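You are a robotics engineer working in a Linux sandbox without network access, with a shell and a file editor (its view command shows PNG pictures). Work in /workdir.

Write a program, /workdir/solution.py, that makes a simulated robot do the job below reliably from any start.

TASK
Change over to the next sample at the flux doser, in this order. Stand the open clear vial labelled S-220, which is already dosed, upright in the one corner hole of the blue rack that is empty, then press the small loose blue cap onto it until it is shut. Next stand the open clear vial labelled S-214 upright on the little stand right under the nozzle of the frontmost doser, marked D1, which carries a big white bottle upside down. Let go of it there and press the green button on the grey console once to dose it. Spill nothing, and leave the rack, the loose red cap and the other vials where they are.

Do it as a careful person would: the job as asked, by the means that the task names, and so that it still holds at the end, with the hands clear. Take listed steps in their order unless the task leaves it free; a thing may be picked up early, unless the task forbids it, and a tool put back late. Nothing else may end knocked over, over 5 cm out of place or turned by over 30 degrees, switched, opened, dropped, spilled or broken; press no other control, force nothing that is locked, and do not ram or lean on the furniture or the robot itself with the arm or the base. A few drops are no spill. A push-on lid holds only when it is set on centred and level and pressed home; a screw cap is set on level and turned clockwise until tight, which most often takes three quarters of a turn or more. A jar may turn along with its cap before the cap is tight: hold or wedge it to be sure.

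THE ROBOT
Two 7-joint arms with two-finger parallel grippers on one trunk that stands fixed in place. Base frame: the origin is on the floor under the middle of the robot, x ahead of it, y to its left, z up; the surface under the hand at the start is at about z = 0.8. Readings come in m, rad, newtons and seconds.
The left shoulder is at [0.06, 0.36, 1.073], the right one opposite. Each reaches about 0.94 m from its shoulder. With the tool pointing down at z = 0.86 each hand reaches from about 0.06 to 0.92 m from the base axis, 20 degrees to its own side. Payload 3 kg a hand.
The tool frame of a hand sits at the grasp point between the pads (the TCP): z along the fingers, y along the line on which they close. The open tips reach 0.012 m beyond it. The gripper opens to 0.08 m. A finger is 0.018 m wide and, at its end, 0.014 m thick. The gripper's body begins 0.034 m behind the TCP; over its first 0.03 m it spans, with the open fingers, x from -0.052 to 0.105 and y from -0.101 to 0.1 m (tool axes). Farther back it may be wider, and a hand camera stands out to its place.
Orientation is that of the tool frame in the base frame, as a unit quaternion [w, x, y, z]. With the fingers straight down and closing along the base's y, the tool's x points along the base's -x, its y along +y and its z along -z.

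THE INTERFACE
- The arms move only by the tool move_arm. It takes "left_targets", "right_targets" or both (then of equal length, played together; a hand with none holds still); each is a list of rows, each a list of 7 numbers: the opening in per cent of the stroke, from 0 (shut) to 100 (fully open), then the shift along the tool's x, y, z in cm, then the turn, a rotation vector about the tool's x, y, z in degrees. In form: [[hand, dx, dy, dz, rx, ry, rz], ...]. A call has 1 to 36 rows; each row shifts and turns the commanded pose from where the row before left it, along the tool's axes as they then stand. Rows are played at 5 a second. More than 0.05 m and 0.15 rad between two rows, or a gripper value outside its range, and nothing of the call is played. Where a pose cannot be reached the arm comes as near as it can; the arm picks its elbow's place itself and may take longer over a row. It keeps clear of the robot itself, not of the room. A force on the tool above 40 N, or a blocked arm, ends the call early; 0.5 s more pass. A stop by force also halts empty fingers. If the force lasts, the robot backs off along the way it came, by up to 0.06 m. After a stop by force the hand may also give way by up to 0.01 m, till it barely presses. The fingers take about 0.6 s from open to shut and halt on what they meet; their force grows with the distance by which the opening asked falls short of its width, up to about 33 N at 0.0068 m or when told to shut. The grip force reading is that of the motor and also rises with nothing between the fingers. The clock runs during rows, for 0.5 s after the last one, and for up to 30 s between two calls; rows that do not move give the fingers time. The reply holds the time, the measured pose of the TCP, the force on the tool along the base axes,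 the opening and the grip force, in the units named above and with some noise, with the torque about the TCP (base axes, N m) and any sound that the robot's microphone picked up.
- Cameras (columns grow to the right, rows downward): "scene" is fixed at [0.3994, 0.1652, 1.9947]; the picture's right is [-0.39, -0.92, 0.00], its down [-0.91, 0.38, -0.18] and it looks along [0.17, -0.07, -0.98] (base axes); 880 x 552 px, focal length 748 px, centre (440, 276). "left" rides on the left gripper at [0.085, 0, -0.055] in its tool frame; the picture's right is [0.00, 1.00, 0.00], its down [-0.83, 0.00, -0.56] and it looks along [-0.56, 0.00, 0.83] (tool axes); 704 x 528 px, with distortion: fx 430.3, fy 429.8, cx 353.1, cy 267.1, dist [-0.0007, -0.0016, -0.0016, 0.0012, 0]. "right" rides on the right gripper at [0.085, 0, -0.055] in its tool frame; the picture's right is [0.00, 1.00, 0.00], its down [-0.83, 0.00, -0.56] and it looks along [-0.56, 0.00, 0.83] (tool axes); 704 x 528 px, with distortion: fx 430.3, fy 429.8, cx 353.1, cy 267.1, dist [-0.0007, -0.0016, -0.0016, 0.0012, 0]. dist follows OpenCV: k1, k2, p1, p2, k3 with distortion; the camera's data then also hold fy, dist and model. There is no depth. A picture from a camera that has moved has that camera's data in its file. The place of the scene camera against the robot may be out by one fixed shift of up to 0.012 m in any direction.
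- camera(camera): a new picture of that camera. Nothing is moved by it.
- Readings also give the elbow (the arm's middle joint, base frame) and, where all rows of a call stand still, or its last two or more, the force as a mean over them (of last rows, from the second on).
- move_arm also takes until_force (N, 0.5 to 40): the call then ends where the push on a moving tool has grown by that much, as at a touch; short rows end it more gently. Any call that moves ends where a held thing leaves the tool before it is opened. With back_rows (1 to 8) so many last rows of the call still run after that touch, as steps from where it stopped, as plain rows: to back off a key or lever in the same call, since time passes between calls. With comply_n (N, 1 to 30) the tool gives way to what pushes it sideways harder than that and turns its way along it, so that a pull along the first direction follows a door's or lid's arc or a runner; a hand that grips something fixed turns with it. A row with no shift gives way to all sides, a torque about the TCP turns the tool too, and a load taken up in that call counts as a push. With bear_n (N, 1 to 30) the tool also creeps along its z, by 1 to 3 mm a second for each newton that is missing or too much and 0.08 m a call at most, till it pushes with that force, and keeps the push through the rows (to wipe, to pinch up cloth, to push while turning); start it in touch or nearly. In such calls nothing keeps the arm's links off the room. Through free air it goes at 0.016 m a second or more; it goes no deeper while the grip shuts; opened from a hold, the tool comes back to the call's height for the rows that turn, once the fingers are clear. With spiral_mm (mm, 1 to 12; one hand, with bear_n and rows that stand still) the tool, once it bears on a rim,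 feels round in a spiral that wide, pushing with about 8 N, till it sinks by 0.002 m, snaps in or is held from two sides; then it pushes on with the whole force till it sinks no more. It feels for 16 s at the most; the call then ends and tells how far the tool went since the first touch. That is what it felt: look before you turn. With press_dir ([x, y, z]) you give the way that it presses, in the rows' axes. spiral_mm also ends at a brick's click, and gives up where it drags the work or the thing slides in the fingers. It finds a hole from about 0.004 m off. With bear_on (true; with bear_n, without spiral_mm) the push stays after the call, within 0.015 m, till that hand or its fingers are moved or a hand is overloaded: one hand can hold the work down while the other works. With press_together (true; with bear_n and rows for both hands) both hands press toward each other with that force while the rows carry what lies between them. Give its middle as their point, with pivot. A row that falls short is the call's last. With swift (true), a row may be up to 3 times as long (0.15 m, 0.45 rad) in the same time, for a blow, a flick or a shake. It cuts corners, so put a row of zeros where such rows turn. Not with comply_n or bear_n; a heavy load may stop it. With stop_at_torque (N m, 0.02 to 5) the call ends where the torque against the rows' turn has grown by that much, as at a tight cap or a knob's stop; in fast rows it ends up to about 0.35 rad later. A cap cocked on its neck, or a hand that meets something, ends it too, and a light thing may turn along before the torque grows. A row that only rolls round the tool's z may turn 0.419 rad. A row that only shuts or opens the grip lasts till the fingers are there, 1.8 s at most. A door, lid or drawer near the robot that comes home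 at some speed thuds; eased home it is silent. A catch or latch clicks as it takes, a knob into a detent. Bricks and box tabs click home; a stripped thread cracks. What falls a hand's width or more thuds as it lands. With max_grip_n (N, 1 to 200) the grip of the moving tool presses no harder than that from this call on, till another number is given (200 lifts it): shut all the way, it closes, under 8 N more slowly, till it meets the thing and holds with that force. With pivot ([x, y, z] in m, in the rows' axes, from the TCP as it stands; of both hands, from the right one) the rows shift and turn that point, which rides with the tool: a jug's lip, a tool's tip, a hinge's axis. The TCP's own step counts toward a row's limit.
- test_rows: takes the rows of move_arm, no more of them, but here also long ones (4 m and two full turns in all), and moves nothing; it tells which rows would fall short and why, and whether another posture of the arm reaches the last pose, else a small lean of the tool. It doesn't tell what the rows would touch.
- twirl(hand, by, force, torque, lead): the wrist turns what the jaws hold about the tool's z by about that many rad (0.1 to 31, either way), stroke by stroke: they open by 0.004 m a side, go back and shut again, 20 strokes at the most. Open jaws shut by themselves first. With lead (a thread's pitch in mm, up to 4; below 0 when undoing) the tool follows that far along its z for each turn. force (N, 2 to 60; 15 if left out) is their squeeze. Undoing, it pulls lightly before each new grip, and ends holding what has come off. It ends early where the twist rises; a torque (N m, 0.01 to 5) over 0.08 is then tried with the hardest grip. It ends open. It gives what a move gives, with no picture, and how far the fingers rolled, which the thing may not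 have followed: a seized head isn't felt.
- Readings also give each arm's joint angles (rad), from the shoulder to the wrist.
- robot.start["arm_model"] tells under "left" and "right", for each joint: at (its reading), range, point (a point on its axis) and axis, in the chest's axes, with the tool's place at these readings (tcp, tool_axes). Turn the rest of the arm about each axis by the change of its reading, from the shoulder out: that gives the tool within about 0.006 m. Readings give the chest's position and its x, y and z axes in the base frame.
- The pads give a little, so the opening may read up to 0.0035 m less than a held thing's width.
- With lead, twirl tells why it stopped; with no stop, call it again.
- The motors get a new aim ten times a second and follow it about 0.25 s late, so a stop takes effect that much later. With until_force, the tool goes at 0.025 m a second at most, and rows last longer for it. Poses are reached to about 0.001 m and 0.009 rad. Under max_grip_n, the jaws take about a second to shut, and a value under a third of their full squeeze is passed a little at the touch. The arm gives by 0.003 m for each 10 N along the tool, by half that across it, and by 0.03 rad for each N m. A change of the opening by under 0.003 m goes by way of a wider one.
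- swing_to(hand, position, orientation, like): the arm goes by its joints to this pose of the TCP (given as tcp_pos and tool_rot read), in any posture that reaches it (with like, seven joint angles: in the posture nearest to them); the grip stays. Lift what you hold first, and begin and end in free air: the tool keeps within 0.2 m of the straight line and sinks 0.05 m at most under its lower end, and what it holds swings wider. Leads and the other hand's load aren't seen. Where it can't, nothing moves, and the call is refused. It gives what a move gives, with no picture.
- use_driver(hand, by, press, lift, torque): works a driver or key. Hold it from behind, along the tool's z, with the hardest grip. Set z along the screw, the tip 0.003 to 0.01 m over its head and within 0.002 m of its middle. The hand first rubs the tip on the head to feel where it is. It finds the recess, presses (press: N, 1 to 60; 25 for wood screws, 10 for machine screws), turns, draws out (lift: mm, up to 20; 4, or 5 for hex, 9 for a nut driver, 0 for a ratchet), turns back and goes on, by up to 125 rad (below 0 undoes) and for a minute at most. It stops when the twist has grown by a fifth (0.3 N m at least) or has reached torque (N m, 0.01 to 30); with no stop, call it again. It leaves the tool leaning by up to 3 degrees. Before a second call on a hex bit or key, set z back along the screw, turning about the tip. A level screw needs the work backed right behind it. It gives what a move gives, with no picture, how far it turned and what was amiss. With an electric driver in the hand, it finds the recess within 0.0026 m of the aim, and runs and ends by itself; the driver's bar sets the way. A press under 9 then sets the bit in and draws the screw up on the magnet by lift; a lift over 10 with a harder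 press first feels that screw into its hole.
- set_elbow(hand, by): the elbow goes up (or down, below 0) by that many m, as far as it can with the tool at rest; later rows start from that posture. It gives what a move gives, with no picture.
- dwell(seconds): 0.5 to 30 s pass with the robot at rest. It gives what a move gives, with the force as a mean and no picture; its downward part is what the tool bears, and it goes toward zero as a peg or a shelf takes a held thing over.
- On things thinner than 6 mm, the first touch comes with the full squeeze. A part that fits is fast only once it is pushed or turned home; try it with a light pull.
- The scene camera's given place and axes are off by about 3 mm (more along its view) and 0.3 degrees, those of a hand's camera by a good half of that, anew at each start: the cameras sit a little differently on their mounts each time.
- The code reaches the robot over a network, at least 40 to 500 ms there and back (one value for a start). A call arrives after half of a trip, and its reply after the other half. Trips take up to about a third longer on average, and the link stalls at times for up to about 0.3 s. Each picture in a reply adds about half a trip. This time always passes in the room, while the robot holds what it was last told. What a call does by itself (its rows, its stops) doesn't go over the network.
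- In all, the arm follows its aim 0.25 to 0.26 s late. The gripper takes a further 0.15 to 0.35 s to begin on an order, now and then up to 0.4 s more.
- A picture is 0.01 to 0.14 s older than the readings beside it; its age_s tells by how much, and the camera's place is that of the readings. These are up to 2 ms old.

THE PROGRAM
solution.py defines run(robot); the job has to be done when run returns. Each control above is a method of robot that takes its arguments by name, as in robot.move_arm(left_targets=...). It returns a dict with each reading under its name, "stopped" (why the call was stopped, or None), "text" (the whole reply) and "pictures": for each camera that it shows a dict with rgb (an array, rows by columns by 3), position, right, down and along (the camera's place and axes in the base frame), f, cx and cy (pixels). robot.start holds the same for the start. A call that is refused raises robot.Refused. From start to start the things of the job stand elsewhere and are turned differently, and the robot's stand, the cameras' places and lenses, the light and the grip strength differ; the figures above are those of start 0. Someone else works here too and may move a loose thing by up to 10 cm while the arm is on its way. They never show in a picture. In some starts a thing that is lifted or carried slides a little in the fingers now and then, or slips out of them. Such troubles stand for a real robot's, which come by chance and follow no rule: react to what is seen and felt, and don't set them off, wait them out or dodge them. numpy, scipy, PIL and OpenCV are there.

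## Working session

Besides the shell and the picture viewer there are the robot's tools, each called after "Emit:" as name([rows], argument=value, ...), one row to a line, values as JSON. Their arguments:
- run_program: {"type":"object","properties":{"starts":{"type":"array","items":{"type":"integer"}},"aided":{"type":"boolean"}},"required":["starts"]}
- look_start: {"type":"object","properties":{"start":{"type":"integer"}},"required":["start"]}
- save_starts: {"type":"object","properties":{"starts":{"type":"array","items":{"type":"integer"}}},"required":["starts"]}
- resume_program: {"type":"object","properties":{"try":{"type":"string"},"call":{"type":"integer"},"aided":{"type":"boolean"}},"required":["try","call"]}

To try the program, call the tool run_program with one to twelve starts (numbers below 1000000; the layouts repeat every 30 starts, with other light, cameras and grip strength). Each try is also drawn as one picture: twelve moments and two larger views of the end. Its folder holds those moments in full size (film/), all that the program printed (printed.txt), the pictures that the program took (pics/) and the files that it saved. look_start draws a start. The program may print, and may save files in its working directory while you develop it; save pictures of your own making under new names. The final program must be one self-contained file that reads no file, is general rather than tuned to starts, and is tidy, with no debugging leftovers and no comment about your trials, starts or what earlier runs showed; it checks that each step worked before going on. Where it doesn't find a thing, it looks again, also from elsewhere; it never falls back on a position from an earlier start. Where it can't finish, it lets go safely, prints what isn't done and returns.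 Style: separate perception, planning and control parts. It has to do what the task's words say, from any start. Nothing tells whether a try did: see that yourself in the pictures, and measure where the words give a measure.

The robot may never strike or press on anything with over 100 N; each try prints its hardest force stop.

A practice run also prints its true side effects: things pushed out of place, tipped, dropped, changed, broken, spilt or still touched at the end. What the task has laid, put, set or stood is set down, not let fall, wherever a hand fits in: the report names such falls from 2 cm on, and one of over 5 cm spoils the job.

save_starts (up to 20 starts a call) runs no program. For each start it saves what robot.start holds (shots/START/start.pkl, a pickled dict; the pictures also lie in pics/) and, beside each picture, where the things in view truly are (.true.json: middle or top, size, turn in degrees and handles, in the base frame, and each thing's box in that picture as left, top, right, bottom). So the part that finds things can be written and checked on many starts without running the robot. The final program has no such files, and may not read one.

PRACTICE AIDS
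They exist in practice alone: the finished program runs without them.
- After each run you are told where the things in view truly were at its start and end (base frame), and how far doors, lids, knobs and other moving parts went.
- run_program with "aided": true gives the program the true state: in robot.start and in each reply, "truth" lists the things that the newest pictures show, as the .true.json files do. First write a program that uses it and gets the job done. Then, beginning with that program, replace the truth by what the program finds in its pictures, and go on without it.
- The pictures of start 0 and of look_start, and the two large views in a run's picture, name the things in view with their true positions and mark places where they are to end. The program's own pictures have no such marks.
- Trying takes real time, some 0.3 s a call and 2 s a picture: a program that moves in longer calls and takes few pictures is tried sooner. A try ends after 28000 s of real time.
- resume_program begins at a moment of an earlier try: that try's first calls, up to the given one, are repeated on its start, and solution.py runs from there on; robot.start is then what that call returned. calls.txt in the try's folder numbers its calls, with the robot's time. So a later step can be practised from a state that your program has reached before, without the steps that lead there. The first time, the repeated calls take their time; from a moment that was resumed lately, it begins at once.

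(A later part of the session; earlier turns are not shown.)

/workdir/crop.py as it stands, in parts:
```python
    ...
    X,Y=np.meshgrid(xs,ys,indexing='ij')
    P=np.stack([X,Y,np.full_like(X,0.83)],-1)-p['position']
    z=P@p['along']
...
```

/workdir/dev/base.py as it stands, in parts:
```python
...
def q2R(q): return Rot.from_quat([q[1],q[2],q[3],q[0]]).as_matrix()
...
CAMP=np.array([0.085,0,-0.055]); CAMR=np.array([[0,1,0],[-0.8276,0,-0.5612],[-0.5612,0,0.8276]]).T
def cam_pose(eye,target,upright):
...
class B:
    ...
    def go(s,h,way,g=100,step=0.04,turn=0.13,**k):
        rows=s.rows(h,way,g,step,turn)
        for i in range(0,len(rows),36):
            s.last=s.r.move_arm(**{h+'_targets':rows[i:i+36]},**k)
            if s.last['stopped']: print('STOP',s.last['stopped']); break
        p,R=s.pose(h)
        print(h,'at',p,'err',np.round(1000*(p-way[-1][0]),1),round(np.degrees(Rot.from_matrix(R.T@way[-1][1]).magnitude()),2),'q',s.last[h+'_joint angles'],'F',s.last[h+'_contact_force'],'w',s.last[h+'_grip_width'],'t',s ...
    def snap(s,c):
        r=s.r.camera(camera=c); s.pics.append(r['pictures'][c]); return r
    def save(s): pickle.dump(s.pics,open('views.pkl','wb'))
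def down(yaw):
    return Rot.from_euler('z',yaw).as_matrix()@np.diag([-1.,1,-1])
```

```bash
cd /workdir; ls -R runs/004_start0 | head -60; cat > dev/mont.py <<'E'
import sys,cv2,numpy as np
# mont.py out cols scale rot files...
out,cols,sc,rot=sys.argv[1],int(sys.argv[2]),float(sys.argv[3]),int(sys.argv[4])
ims=[cv2.imread(f) for f in sys.argv[5:]]
h,w=ims[0].shape[:2]
ims=[cv2.resize(i[::-1,::-1] if rot else i,(int(w*sc),int(h*sc)),interpolation=cv2.INTER_AREA if sc<1 else cv2.INTER_CUBIC) for i in ims]
while len(ims)%cols: ims.append(ims[0]*0)
cv2.imwrite(out,np.vstack([np.hstack(ims[i:i+cols]) for i in range(0,len(ims),cols)]))
E
python3 dev/mont.py pics/a.png 2 1 1 runs/004_start0/pics/*left.png; cat runs/004_start0/calls.txt
```

```text
runs/004_start0:
calls.txt
film
film.png
pics
printed.txt
solution.py
views.pkl

runs/004_start0/film:
00_0s.png
01_0s.png
02_5s.png
03_5s.png
04_5s.png
05_12s.png
06_12s.png
07_17s.png
08_17s.png
09_17s.png
10_20s.png
11_20s.png

runs/004_start0/pics:
000_left.json
000_left.png
000_right.json
000_right.png
000_scene.json
000_scene.png
004_left.json
004_left.png
008_left.json
008_left.png
011_left.json
011_left.png
015_left.json
015_left.png
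018_left.json
018_left.png
022_left.json
022_left.png
1 1.9 s move_arm
2 2.3 s test_rows
3 4.7 s move_arm
4 5.0 s camera
5 5.5 s test_rows
6 7.1 s move_arm
7 7.4 s camera
8 7.9 s test_rows
9 9.4 s move_arm
10 9.7 s camera
11 10.2 s test_rows
12 11.7 s move_arm
13 12.0 s camera
14 12.5 s test_rows
15 16.1 s move_arm
16 16.4 s camera
17 17.0 s test_rows
18 19.5 s move_arm
19 19.8 s camera
```

View /workdir/pics/a.png

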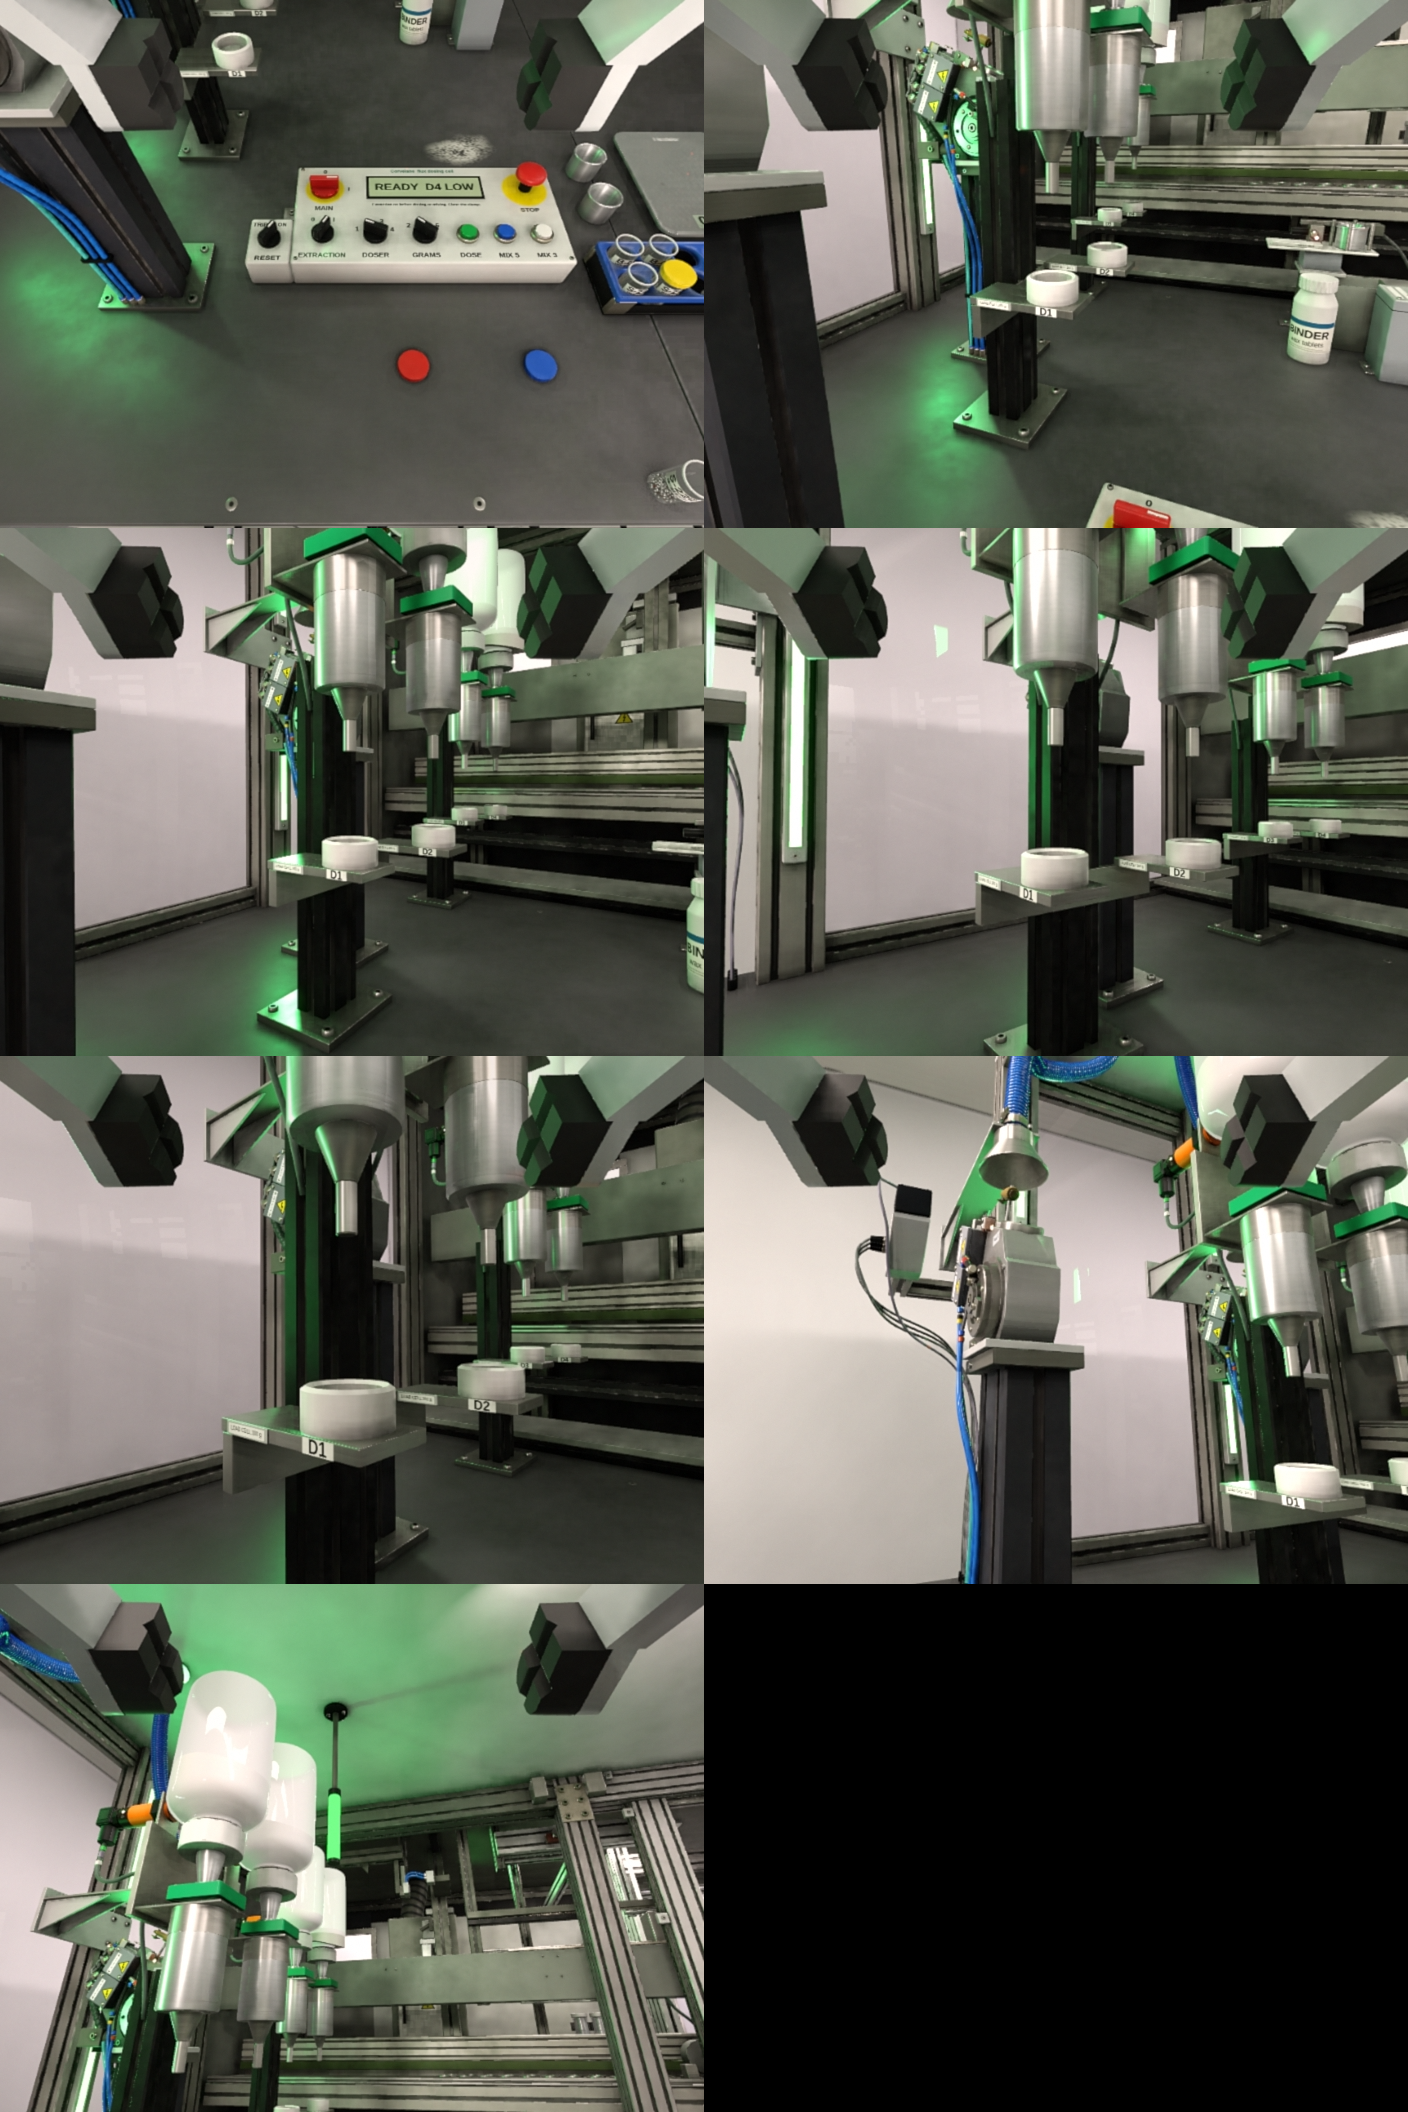

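View /workdir/runs/004_start0/film.png

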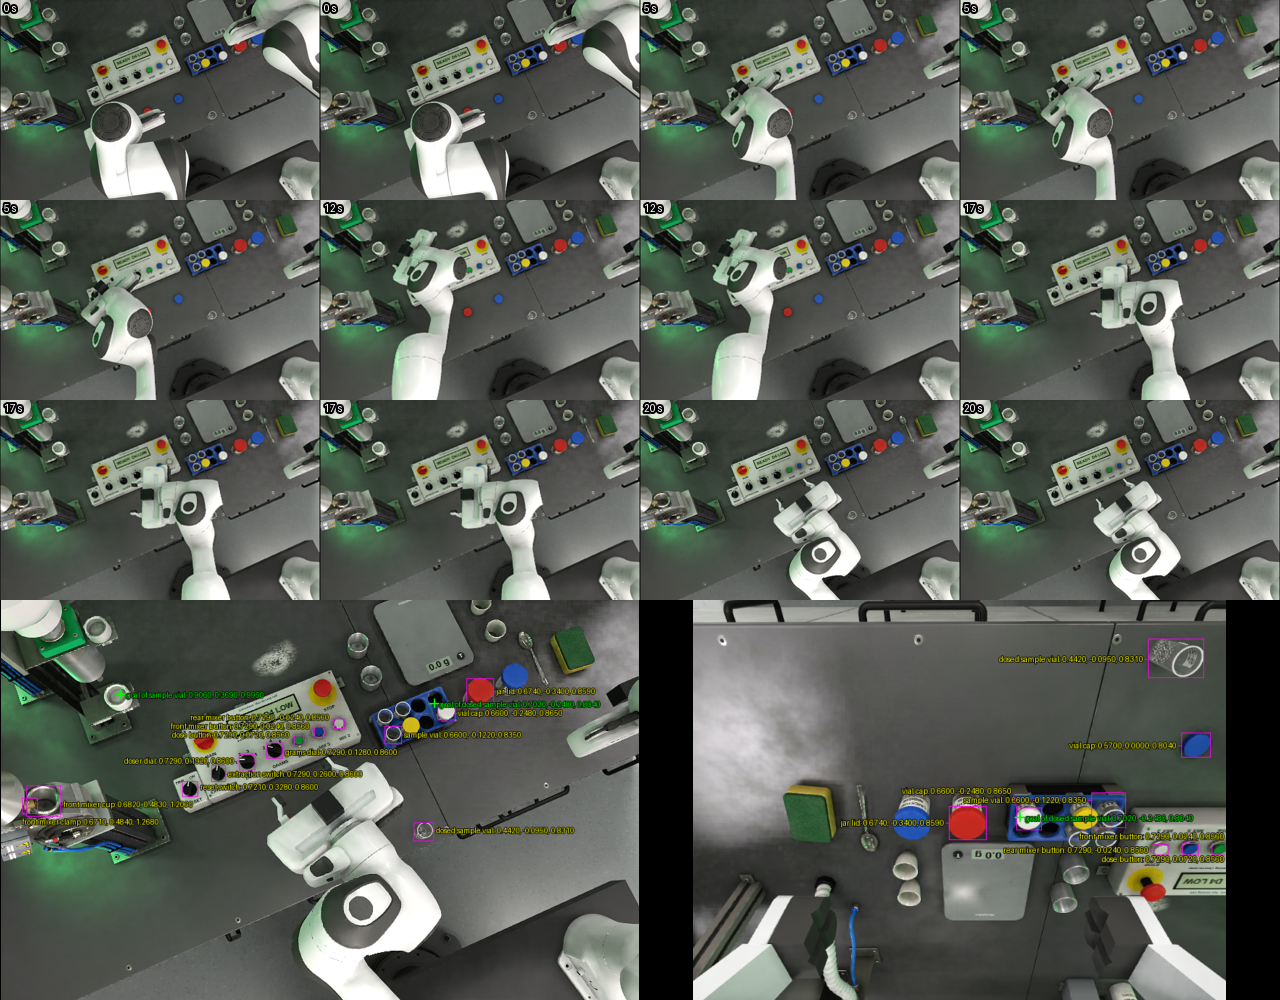

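```bash
cd /workdir; cat > dev/geo.py <<'E'
import numpy as np,cv2,pickle
def proj(p,P):
    P=np.asarray(P,float)-p['position']; z=P@p['along']; x=P@p['right']/z; y=P@p['down']/z
    if 'dist' in p:
        k1,k2,p1,p2,k3=p['dist']; r2=x*x+y*y; s=1+k1*r2+k2*r2**2+k3*r2**3
        x,y=x*s+2*p1*x*y+p2*(r2+2*x*x), y*s+p1*(r2+2*y*y)+2*p2*x*y
    return np.stack([p['cx']+p['f']*x,p['cy']+p.get('fy',p['f'])*y],-1)
def plane(p,O,ex,ey,nx,ny,res):
    U,V=np.meshgrid(np.arange(nx)*res,np.arange(ny)*res)
    uv=proj(p,np.asarray(O)+U[...,None]*np.asarray(ex)+V[...,None]*np.asarray(ey)).astype('f')
    return cv2.remap(p['rgb'],uv[...,0],uv[...,1],cv2.INTER_CUBIC)
E
cat > dev/m1.py <<'E'
import sys; sys.path.insert(0,'dev')
from geo import *
V=pickle.load(open('runs/004_start0/views.pkl','rb'))
S=np.array([0.906,0.3695,0]); T=[]
for p in (V[1],V[2],V[3]):
    d=S-p['position']; d[2]=0; d/=np.linalg.norm(d); ex=np.array([d[1],-d[0],0])
    im=plane(p,S-ex*0.08+[0,0,1.26],ex,[0,0,-1],480,960,1/3000)
    for z in np.arange(0.95,1.26,0.01):
        y=int(round((1.26-z)*3000)); cv2.line(im,(0,y),(20,y),(255,255,0),1); cv2.line(im,(236,y),(244,y),(255,0,0),1); cv2.putText(im,'%.2f'%z,(22,y+4),0,0.4,(255,255,0),1)
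    for x in range(0,480,30): cv2.line(im,(x,740),(x,748),(255,0,0),1);cv2.line(im,(x,300),(x,308),(255,0,0),1)
    T.append(im)
cv2.imwrite('pics/a.png',np.hstack(T)[...,::-1])
E
python3 dev/m1.py
```

```text
(no output)
```

View /workdir/pics/a.png

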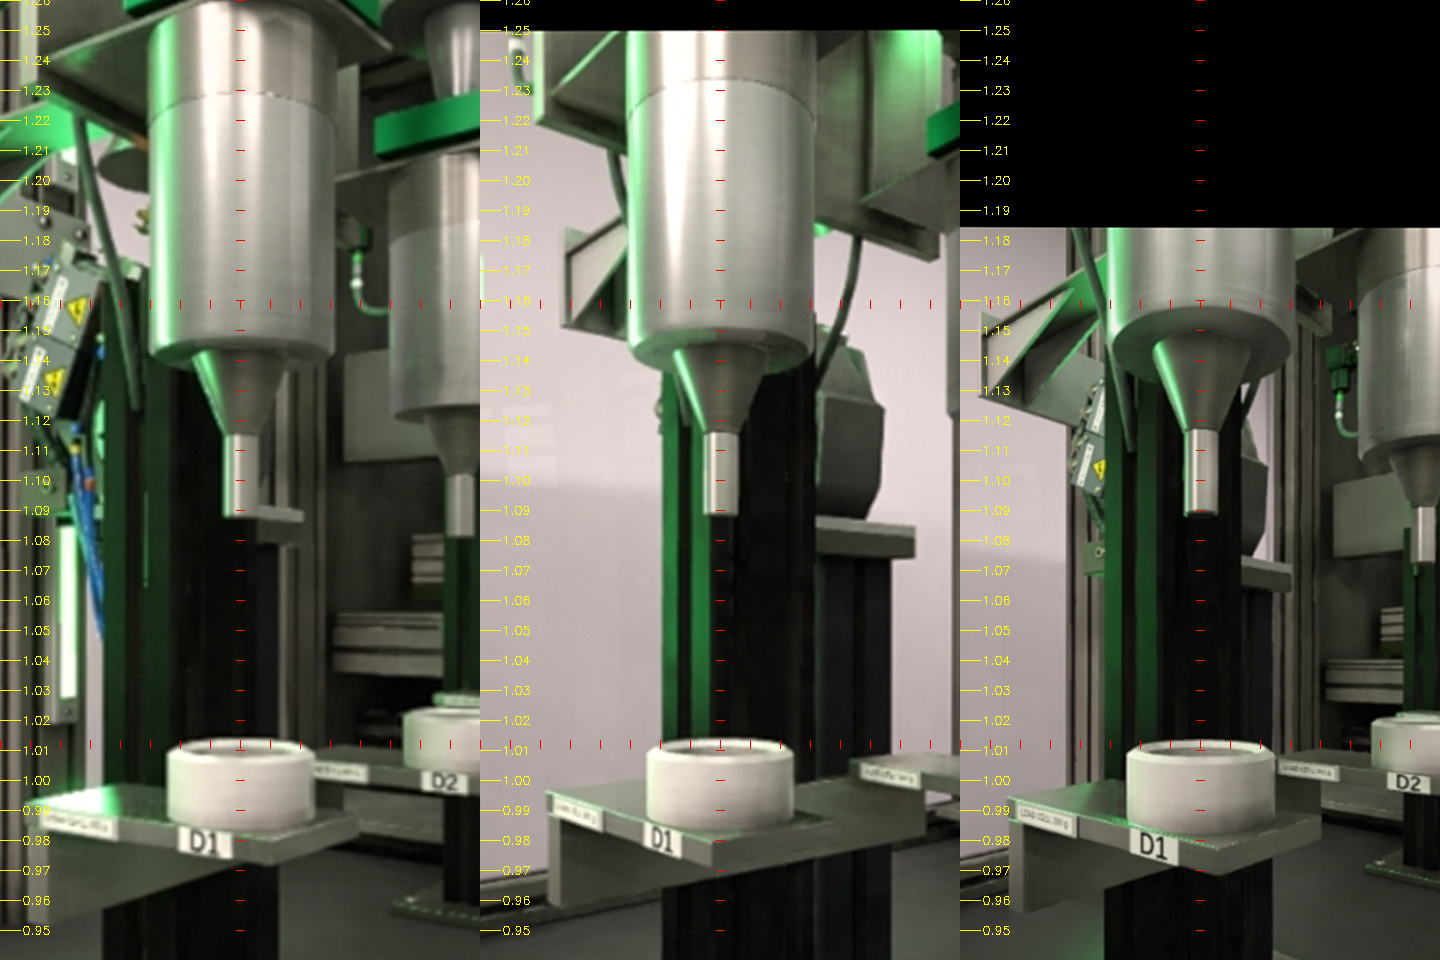

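```bash
cd /workdir; cat dev/base.py > solution.py; cat >> solution.py <<'E'
def run(robot):
    b=B(robot)
    b.go('left',[(np.array([0.40,0.30,1.2]),down(0))])
    for p,yaw in [((0.68,-0.185,0.98),0),((0.66,-0.122,0.92),0),((0.66,-0.122,0.92),np.pi/4),((0.66,-0.122,0.92),-np.pi/2),((0.702,-0.248,0.91),0),((0.57,0,0.89),0),((0.442,-0.095,0.92),0),((0.442,-0.095,0.885),0)]:
        b.go('right',[(np.array(p),down(yaw))]); b.snap('right')
    b.go('right',[(np.array([0.5,-0.15,1.05]),down(0))])
    p,R=cam_pose(np.array([0.5,0.2,1.09]),(0.5,-0.15,1.09),False)
    b.go('left',[(np.array([0.45,0.2,1.1]),down(-1.2)),(p,R)]); b.snap('left')
    b.go('right',[(np.array([0.5,-0.15,1.05]),down(np.pi/2))]);  b.snap('left')
    b.go('right',[(np.array([0.5,-0.15,1.05]),down(np.pi/2))]*5,g=0);  b.snap('left'); b.snap('right')
    b.go('right',[(np.array([0.5,-0.15,1.05]),down(np.pi/2))]*5,g=40);  b.snap('right')
    b.save()
E
```

```text
(no output)
```

Emit:
run_program(starts=[0])

```text
start 0: the program ran to its end; ended at 42 s after 27 calls; force stops 0; side effects: none; picture: runs/005_start0/film.png
truly, at the start (base frame, m): dosed sample vial middle [0.442, -0.095, 0.831], turned -150.0 degrees; corner blue rack well top [0.702, -0.248, 0.804], turned -90.0 degrees; sample vial middle [0.66, -0.122, 0.835], turned -90.0 degrees; first doser stand top [0.906, 0.369, 0.995], turned -90.0 degrees; dose button middle [0.729, 0.072, 0.856], slid to -0.0 (shut 0.0, open 0.004); front mixer clamp middle [0.671, 0.484, 1.268], turned to 0.0 degrees (shut 0.0, open 155.0); front mixer cup middle [0.682, 0.483, 1.206], turned to 0.0 degrees (shut 0.0, open 360.0); vial cap middle [0.66, -0.248, 0.865], turned -90.0 degrees; vial cap middle [0.66, -0.164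, 0.865], turned -90.0 degrees; jar lid middle [0.674, -0.34, 0.859], turned -90.0 degrees; rejected sample vial middle [0.66, -0.248, 0.835], turned -90.0 degrees; sample vial middle [0.66, -0.164, 0.835], turned -90.0 degrees
truly, at the end (base frame, m): dosed sample vial middle [0.442, -0.095, 0.831], turned -150.0 degrees; corner blue rack well top [0.702, -0.248, 0.804], turned -90.0 degrees; sample vial middle [0.66, -0.122, 0.835], turned -90.0 degrees; first doser stand top [0.906, 0.369, 0.995], turned -90.0 degrees; dose button middle [0.729, 0.072, 0.856], slid to -0.0 (shut 0.0, open 0.004); vial cap middle [0.66, -0.164, 0.865], turned -90.0 degrees; vial cap middle [0.66, -0.248, 0.865], turned -90.0 degrees; sample vial middle [0.66, -0.164, 0.835], turned -90.0 degrees; rejected sample vial middle [0.66, -0.248, 0.835], turned -90.0 degrees; small vial rack middle [0.681, -0.185, 0.821], turned -90.0 degrees; vial cap middle [0.57, 0.0, 0.804], turned -90.0 degrees; blank vial middle [0.702, -0.164, 0.835], turned -90.0 degrees; blank vial middle [0.702, -0.122, 0.835], turned -90.0 degrees; jar lid middle [0.674, -0.34, 0.859], turned -90.0 degrees; rear mixer button middle [0.729, -0.024, 0.856], slid to -0.0 (shut 0.0, open 0.004); vial cap middle [0.57, 0.15, 0.804], turned -90.0 degrees
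truly, parts that move: dose button slides from 0 (shut) to 4 (open) mm: -0 at the start, -0 to -0 on the way, -0 at the end; front mixer clamp turns from 0 (shut) to 155 (open) degrees: 0 at the start, 0 to 0 on the way, 0 at the end; front mixer cup turns from 0 (shut) to 360 (open) degrees: 0 at the start, 0 to 0 on the way, 0 at the end; rear mixer button slides from 0 (shut) to 4 (open) mm: -0 at the start, -0 to -0 on the way, -0 at the end; front mixer button slides from 0 (shut) to 4 (open) mm: -0 at the start, -0 to -0 on the way, -0 at the end; emergency stop button slides from 0 (shut) to 8 (open) mm: 0 at the start, 0 to 0 on the way, 0 at the end; bench scale tare button slides from 0 (shut) to 2 (open) mm: -0 at the start, -0 to -0 on the way, -0 at the end; grams dial turns from 0 (shut) to 100 (open) degrees: 0 at the start, 0 to 0 on the way, 0 at the end
left at [0.3991 0.2998 1.1998] err [-0.9 -0.2 -0.2] 0.16 q [0.127, -0.681, 0.035, 2.372, 0.023, 1.45, 0.152] F [0.5, 1.1, 0.5] w 0.08 t 1.5
right at [ 0.6819 -0.1864  0.9819] err [ 1.9 -1.4  1.9] 0.11 q [0.194, 0.382, 0.087, 1.785, -0.038, 0.977, 0.297] F [0.0, -0.1, 1.0] w 0.0802 t 4.0
right at [ 0.6595 -0.1211  0.9179] err [-0.5  0.9 -2.1] 0.11 q [0.281, 0.468, 0.108, 1.831, -0.066, 0.846, 0.422] F [-0.3, 0.3, -1.0] w 0.0802 t 6.0
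right at [ 0.6584 -0.1217  0.9202] err [-1.6  0.3  0.2] 0.18 q [0.162, 0.469, 0.237, 1.836, -0.141, 0.852, -0.319] F [-1.0, 0.0, -0.3] w 0.0802 t 8.9
right at [ 0.6601 -0.122   0.9198] err [ 0.1  0.  -0.2] 0.44 q [0.511, 0.468, -0.148, 1.829, 0.093, 0.852, 1.895] F [-0.6, 0.3, 0.1] w 0.0802 t 14.1
right at [ 0.7038 -0.248   0.9103] err [1.8 0.  0.3] 0.43 q [0.115, 0.503, 0.063, 1.794, -0.042, 0.852, 0.194] F [-0.4, 0.8, 0.2] w 0.0802 t 18.1
right at [ 0.5705 -0.0022  0.8897] err [ 0.5 -2.2 -0.3] 0.53 q [0.468, 0.457, 0.154, 1.941, -0.108, 0.745, 0.688] F [-0.1, -1.0, 0.7] w 0.0802 t 21.0
right at [ 0.4417 -0.0931  0.9196] err [-0.3  1.9 -0.4] 0.36 q [0.421, 0.009, 0.188, 2.503, 0.0, 0.632, 0.604] F [0.3, 0.5, 1.1] w 0.0802 t 23.4
right at [ 0.4416 -0.0944  0.8847] err [-0.4  0.6 -0.3] 0.28 q [0.419, 0.094, 0.185, 2.513, -0.031, 0.541, 0.63] F [-0.5, -0.5, -0.2] w 0.0802 t 25.0
right at [ 0.5008 -0.152   1.0505] err [ 0.8 -2.   0.5] 0.11 q [0.332, -0.157, 0.105, 2.304, 0.023, 0.991, 0.424] F [0.1, 0.1, 0.5] w 0.0802 t 27.5
left at [0.5009 0.1081 1.1323] err [0.9 1.3 2.8] 0.3 q [0.808, -0.3, -0.492, 2.381, 1.018, 0.955, -1.857] F [-0.2, 0.4, -0.5] w 0.08 t 32.0
right at [ 0.4995 -0.1499  1.0515] err [-0.5  0.1  1.5] 0.08 q [0.435, -0.157, 0.012, 2.302, 0.002, 0.997, -1.126] F [0.0, 0.5, -0.6] w 0.0802 t 35.9
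right at [ 0.4998 -0.1501  1.0501] err [-0.2 -0.1  0.1] 0.16 q [0.433, -0.154, 0.012, 2.304, 0.002, 0.993, -1.126] F [-0.3, 0.8, 0.0] w 0.0 t 38.3
right at [ 0.4998 -0.1501  1.0501] err [-0.2 -0.1  0.1] 0.16 q [0.433, -0.155, 0.012, 2.304, 0.002, 0.993, -1.126] F [-0.2, 0.7, -0.5] w 0.0323 t 41.2
```

```bash
cd /workdir; F=$(ls runs/005_start0/pics/*right.png | tail -n +2 | head -8); python3 dev/mont.py pics/a.png 2 1 1 $F; python3 dev/mont.py pics/b.png 2 1 1 $(ls runs/005_start0/pics/*left.png | tail -3) $(ls runs/005_start0/pics/*right.png | tail -1)
```

```text
(no output)
```

View /workdir/pics/a.png

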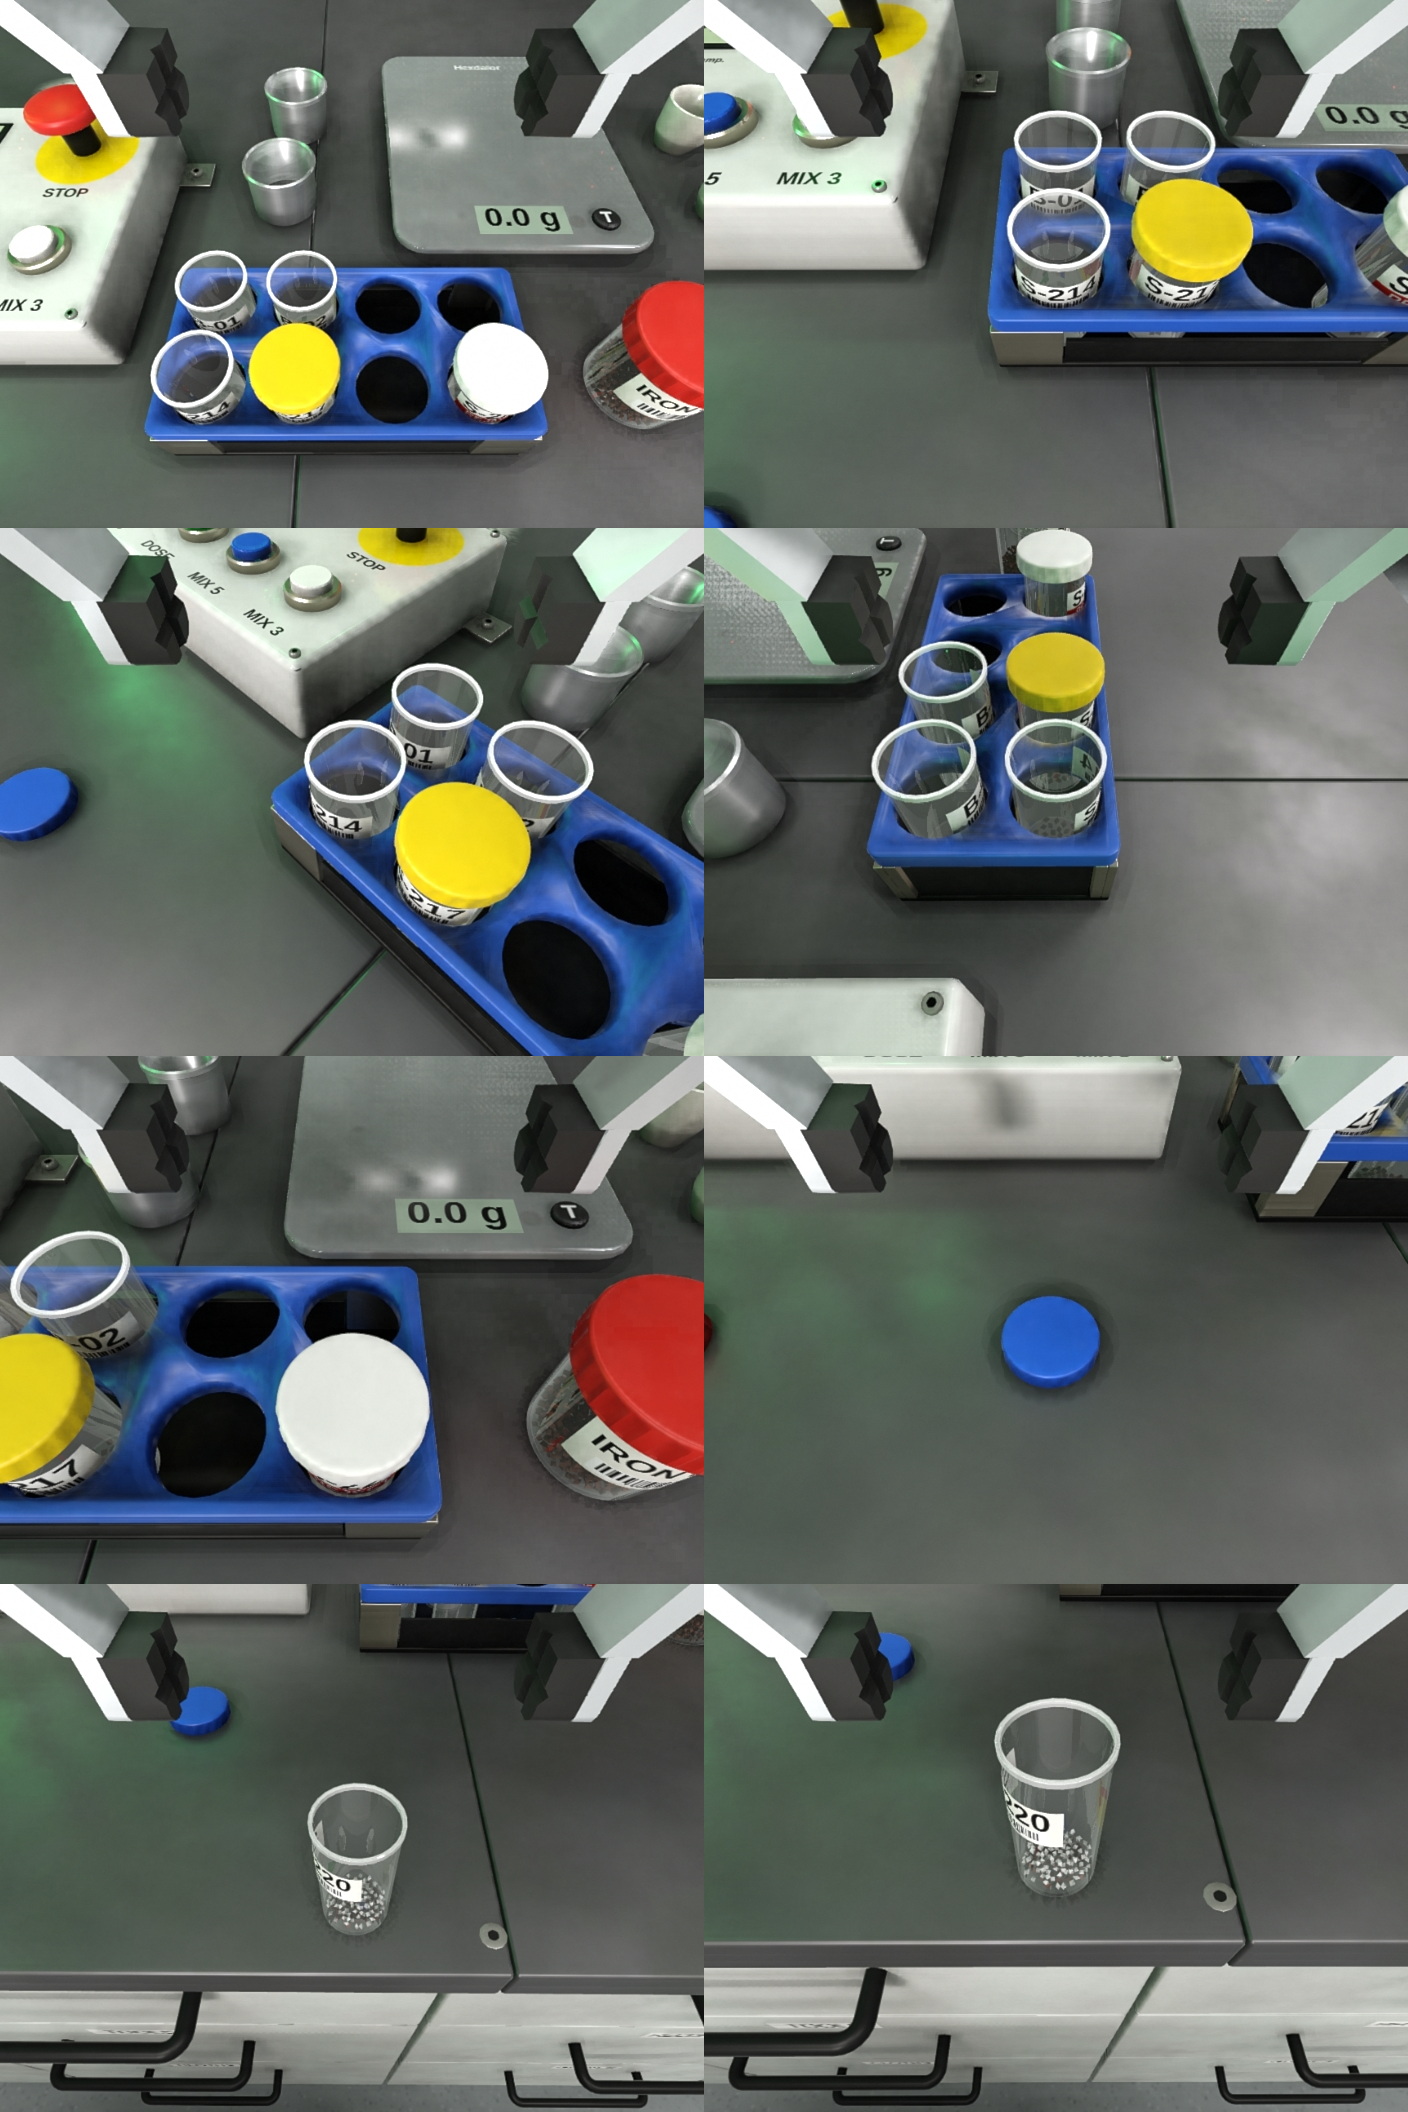

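View /workdir/pics/b.png

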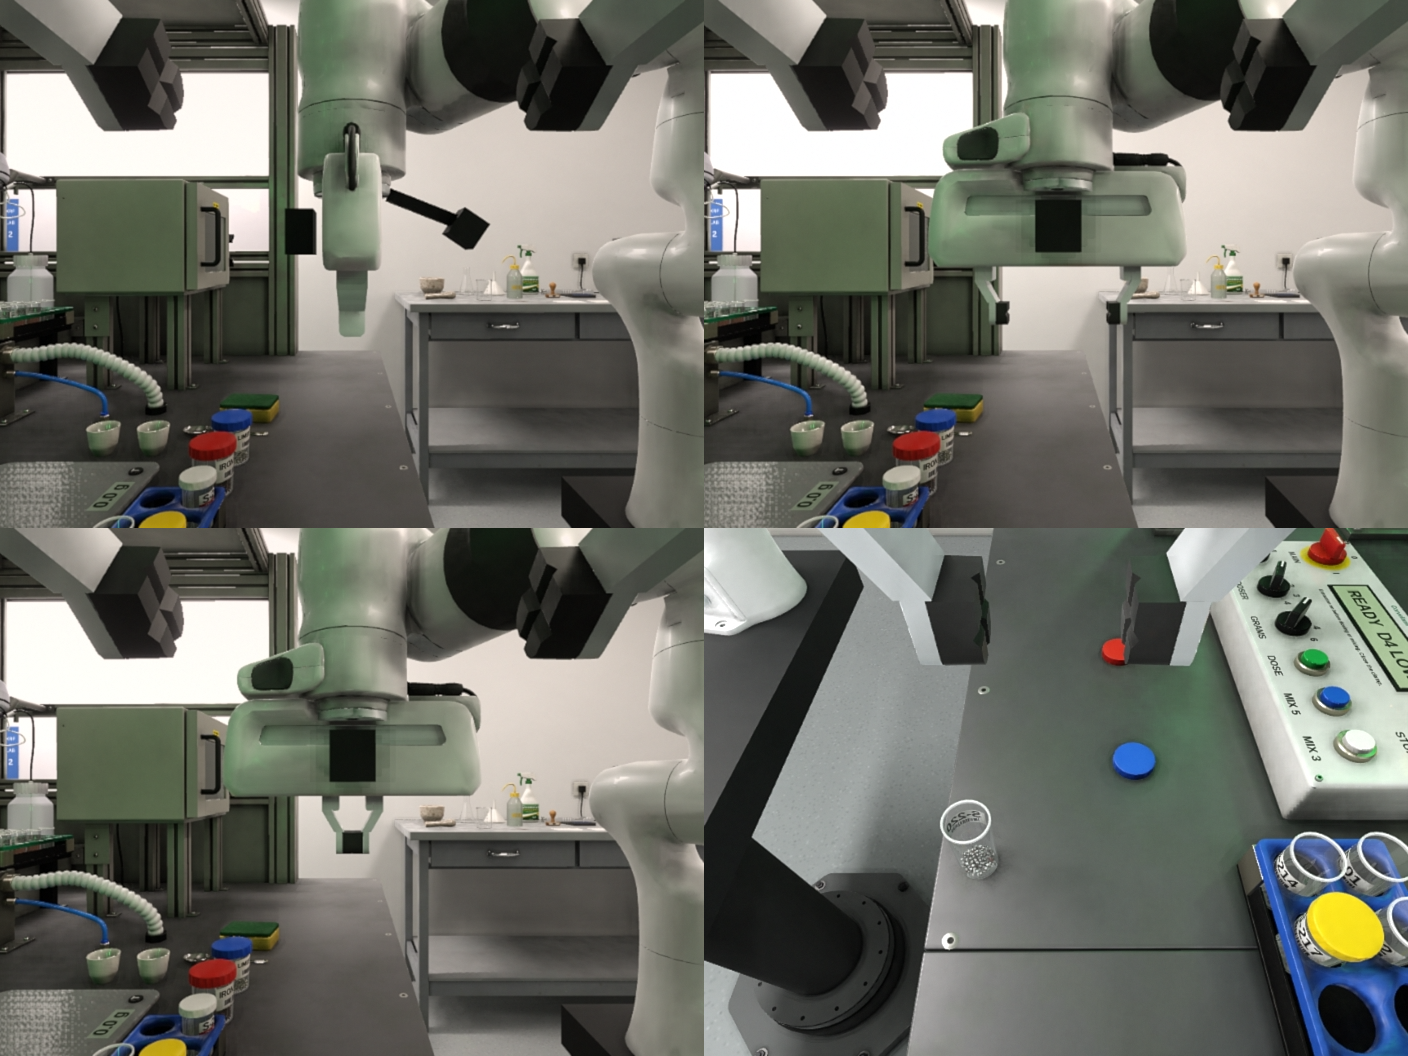

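```bash
cd /workdir; cat > dev/m2.py <<'E'
import sys; sys.path.insert(0,'dev')
from geo import *
V=pickle.load(open('runs/005_start0/views.pkl','rb'))
def grid(im,res,x0,y0,sx=1,sy=-1,step=0.01):
    h,w=im.shape[:2]
    for i in range(int(h*res/step)+1):
        y=int(round(i*step/res)); cv2.putText(im,'%d'%round(1000*(y0+sy*i*step)),(0,y+4),0,0.35,(255,255,0),1)
        for j in range(int(w*res/step)+1):
            x=int(round(j*step/res)); cv2.circle(im,(x,y),1,(255,0,0),-1)
            if i==1 and j%2==0: cv2.putText(im,'%d'%round(1000*(x0+sx*j*step)),(x-8,y+14),0,0.35,(255,255,0),1)
    return im
r=1/3000
a=grid(plane(V[8],[0.5008+0.08,-0.152,1.0505+0.14],[-1,0,0],[0,0,-1],600,500,r),r,-0.08,0.14)
b=grid(plane(V[9],[0.4995+0.12,-0.1499,1.0515+0.14],[-1,0,0],[0,0,-1],720,500,r),r,-0.12,0.14)
r=1/6000
p=V[7]; S=np.array([0.442,-0.095,0]); 
c=grid(plane(p,[0.442,-0.095+0.03,0.875],[0,-1,0],[0,0,-1],360,500,r),r,-0.03,0.875)
r=1/4800
d=grid(plane(V[0],[0.681+0.05,-0.185+0.1,0.843],[0,-1,0],[-1,0,0],960,500,r),r,-0.1,0.05)
cv2.imwrite('pics/a.png',np.vstack([np.hstack([a,b]),np.hstack([c,d])])[...,::-1])
E
python3 dev/m2.py
```

```text
(no output)
```

View /workdir/pics/a.png

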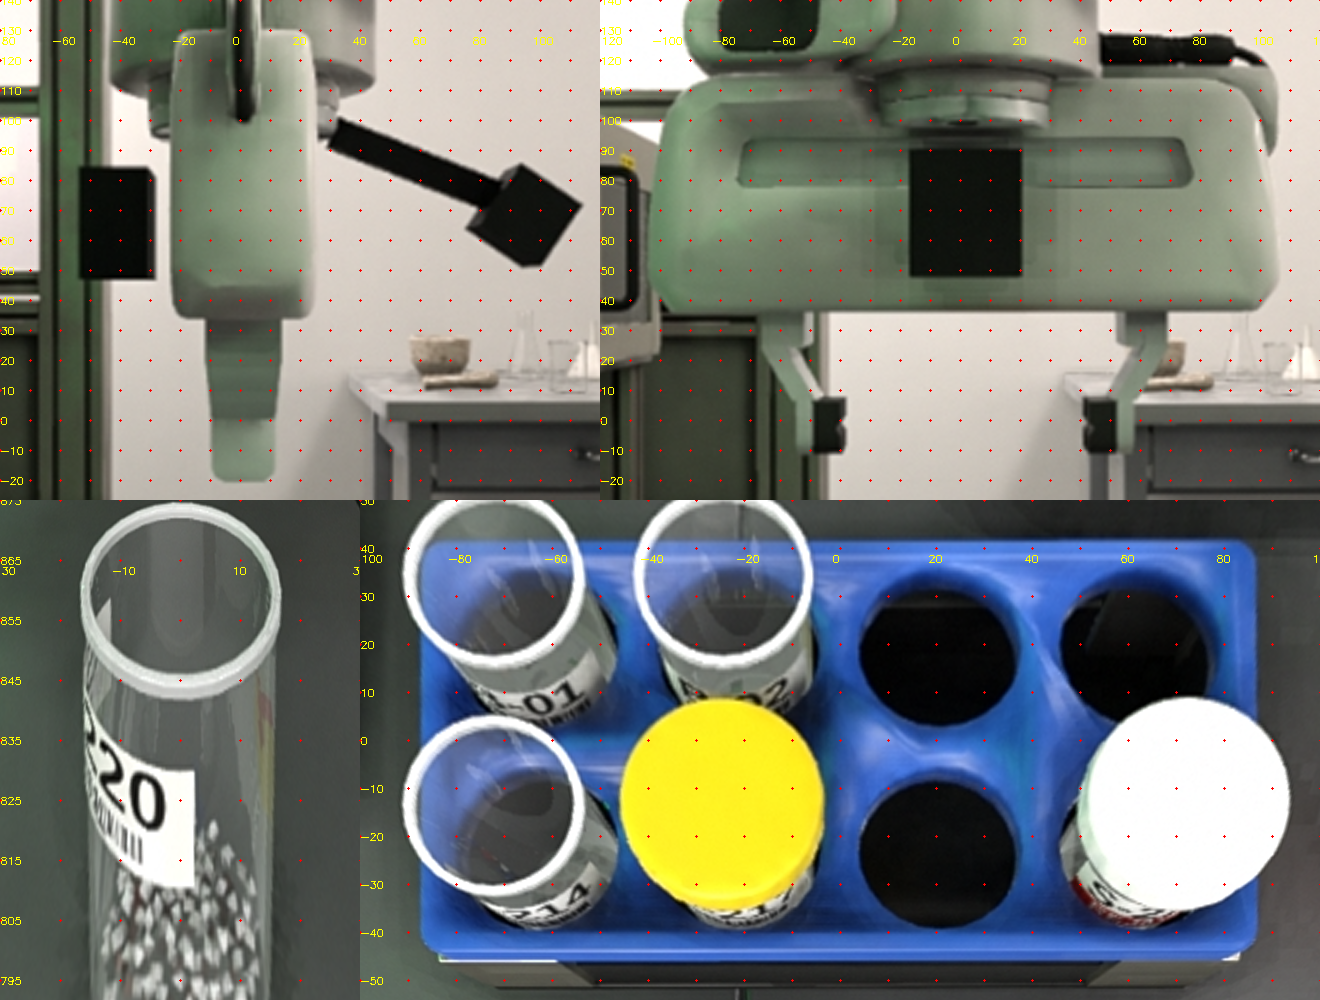

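```bash
cd /workdir; cat > dev/m3.py <<'E'
import sys; sys.path.insert(0,'dev')
from geo import *
from base import *
T=[]
for s in range(30):
    d=pickle.load(open(f'shots/{s}/start.pkl','rb'))
    o=[]
    for h in('left','right'):
        p=d['pictures'][h]; R=q2R(d[h+'_tool_rot']); t=np.array(d[h+'_tcp_pos'])
        C=np.stack([p['right'],p['down'],p['along']],1)
        o+=[np.round(1000*(R.T@(p['position']-t)-CAMP),1),np.round(np.degrees(Rot.from_matrix(CAMR.T@R.T@C).as_rotvec()),2),p['f'],p['cx'],p['dist'][:2],p['rgb'].mean().round()]
    if s<8: print(s,*o)
    im=d['pictures']['right']['rgb']
    t=cv2.resize(np.hstack([im[380:440,90:200],im[380:440,510:620]]),None,fx=1.5,fy=1.5); t[15,::4]=255,0,0; t[::4,165+45]=255,0,0
    T.append(t)
cv2.imwrite('pics/a.png',np.vstack([np.hstack(T[i:i+4]) for i in range(0,28,4)])[...,::-1])
E
python3 dev/m3.py
```

```text
0 [ 0.5 -0.6 -0.5] [0.   0.05 0.02] 430.3 353.1 [-0.0007 -0.0016] 88.0 [ 1.2  0.5 -0.2] [-0.01  0.07  0.  ] 430.3 353.1 [-0.0007 -0.0016] 99.0
1 [-0.6 -0.7 -0.8] [-0.17 -0.03  0.03] 430.3 353.1 [-0.0007 -0.0016] 95.0 [ 0.6 -0.8 -0.3] [-0.18 -0.02  0.04] 430.3 353.1 [-0.0007 -0.0016] 82.0
2 [ 0.8  0.4 -0.9] [-0.05 -0.06 -0.02] 430.3 353.1 [-0.0007 -0.0016] 75.0 [-0.1  0.8 -0.1] [-0.05 -0.06 -0.02] 430.3 353.1 [-0.0007 -0.0016] 69.0
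3 [ 0.2 -0.6 -0.5] [-0.13 -0.01 -0.07] 430.3 353.1 [-0.0007 -0.0016] 86.0 [0.9 0.4 0. ] [-0.12 -0.02  0.01] 430.3 353.1 [-0.0007 -0.0016] 95.0
4 [ 0.1  0.6 -0.6] [-0.11 -0.09  0.01] 430.3 353.1 [-0.0007 -0.0016] 76.0 [-0.8  0.2 -0.2] [-0.12 -0.08  0.03] 430.3 353.1 [-0.0007 -0.0016] 75.0
5 [ 0.   0.6 -0.7] [-0.04  0.01  0.08] 430.3 353.1 [-0.0007 -0.0016] 83.0 [-0.8  0.2 -0.5] [-0.03  0.02  0.09] 430.3 353.1 [-0.0007 -0.0016] 83.0
6 [-0.2 -0.8 -0.3] [-0.08  0.01  0.06] 430.3 353.1 [-0.0007 -0.0016] 82.0 [ 1.2 -0.2 -0.3] [-0.08  0.02  0.05] 430.3 353.1 [-0.0007 -0.0016] 89.0
7 [ 0.4  0.2 -0.1] [-0.09  0.04  0.05] 430.3 353.1 [-0.0007 -0.0016] 88.0 [-0.   0.8 -0.2] [-0.1   0.04  0.08] 430.3 353.1 [-0.0007 -0.0016] 94.0
```

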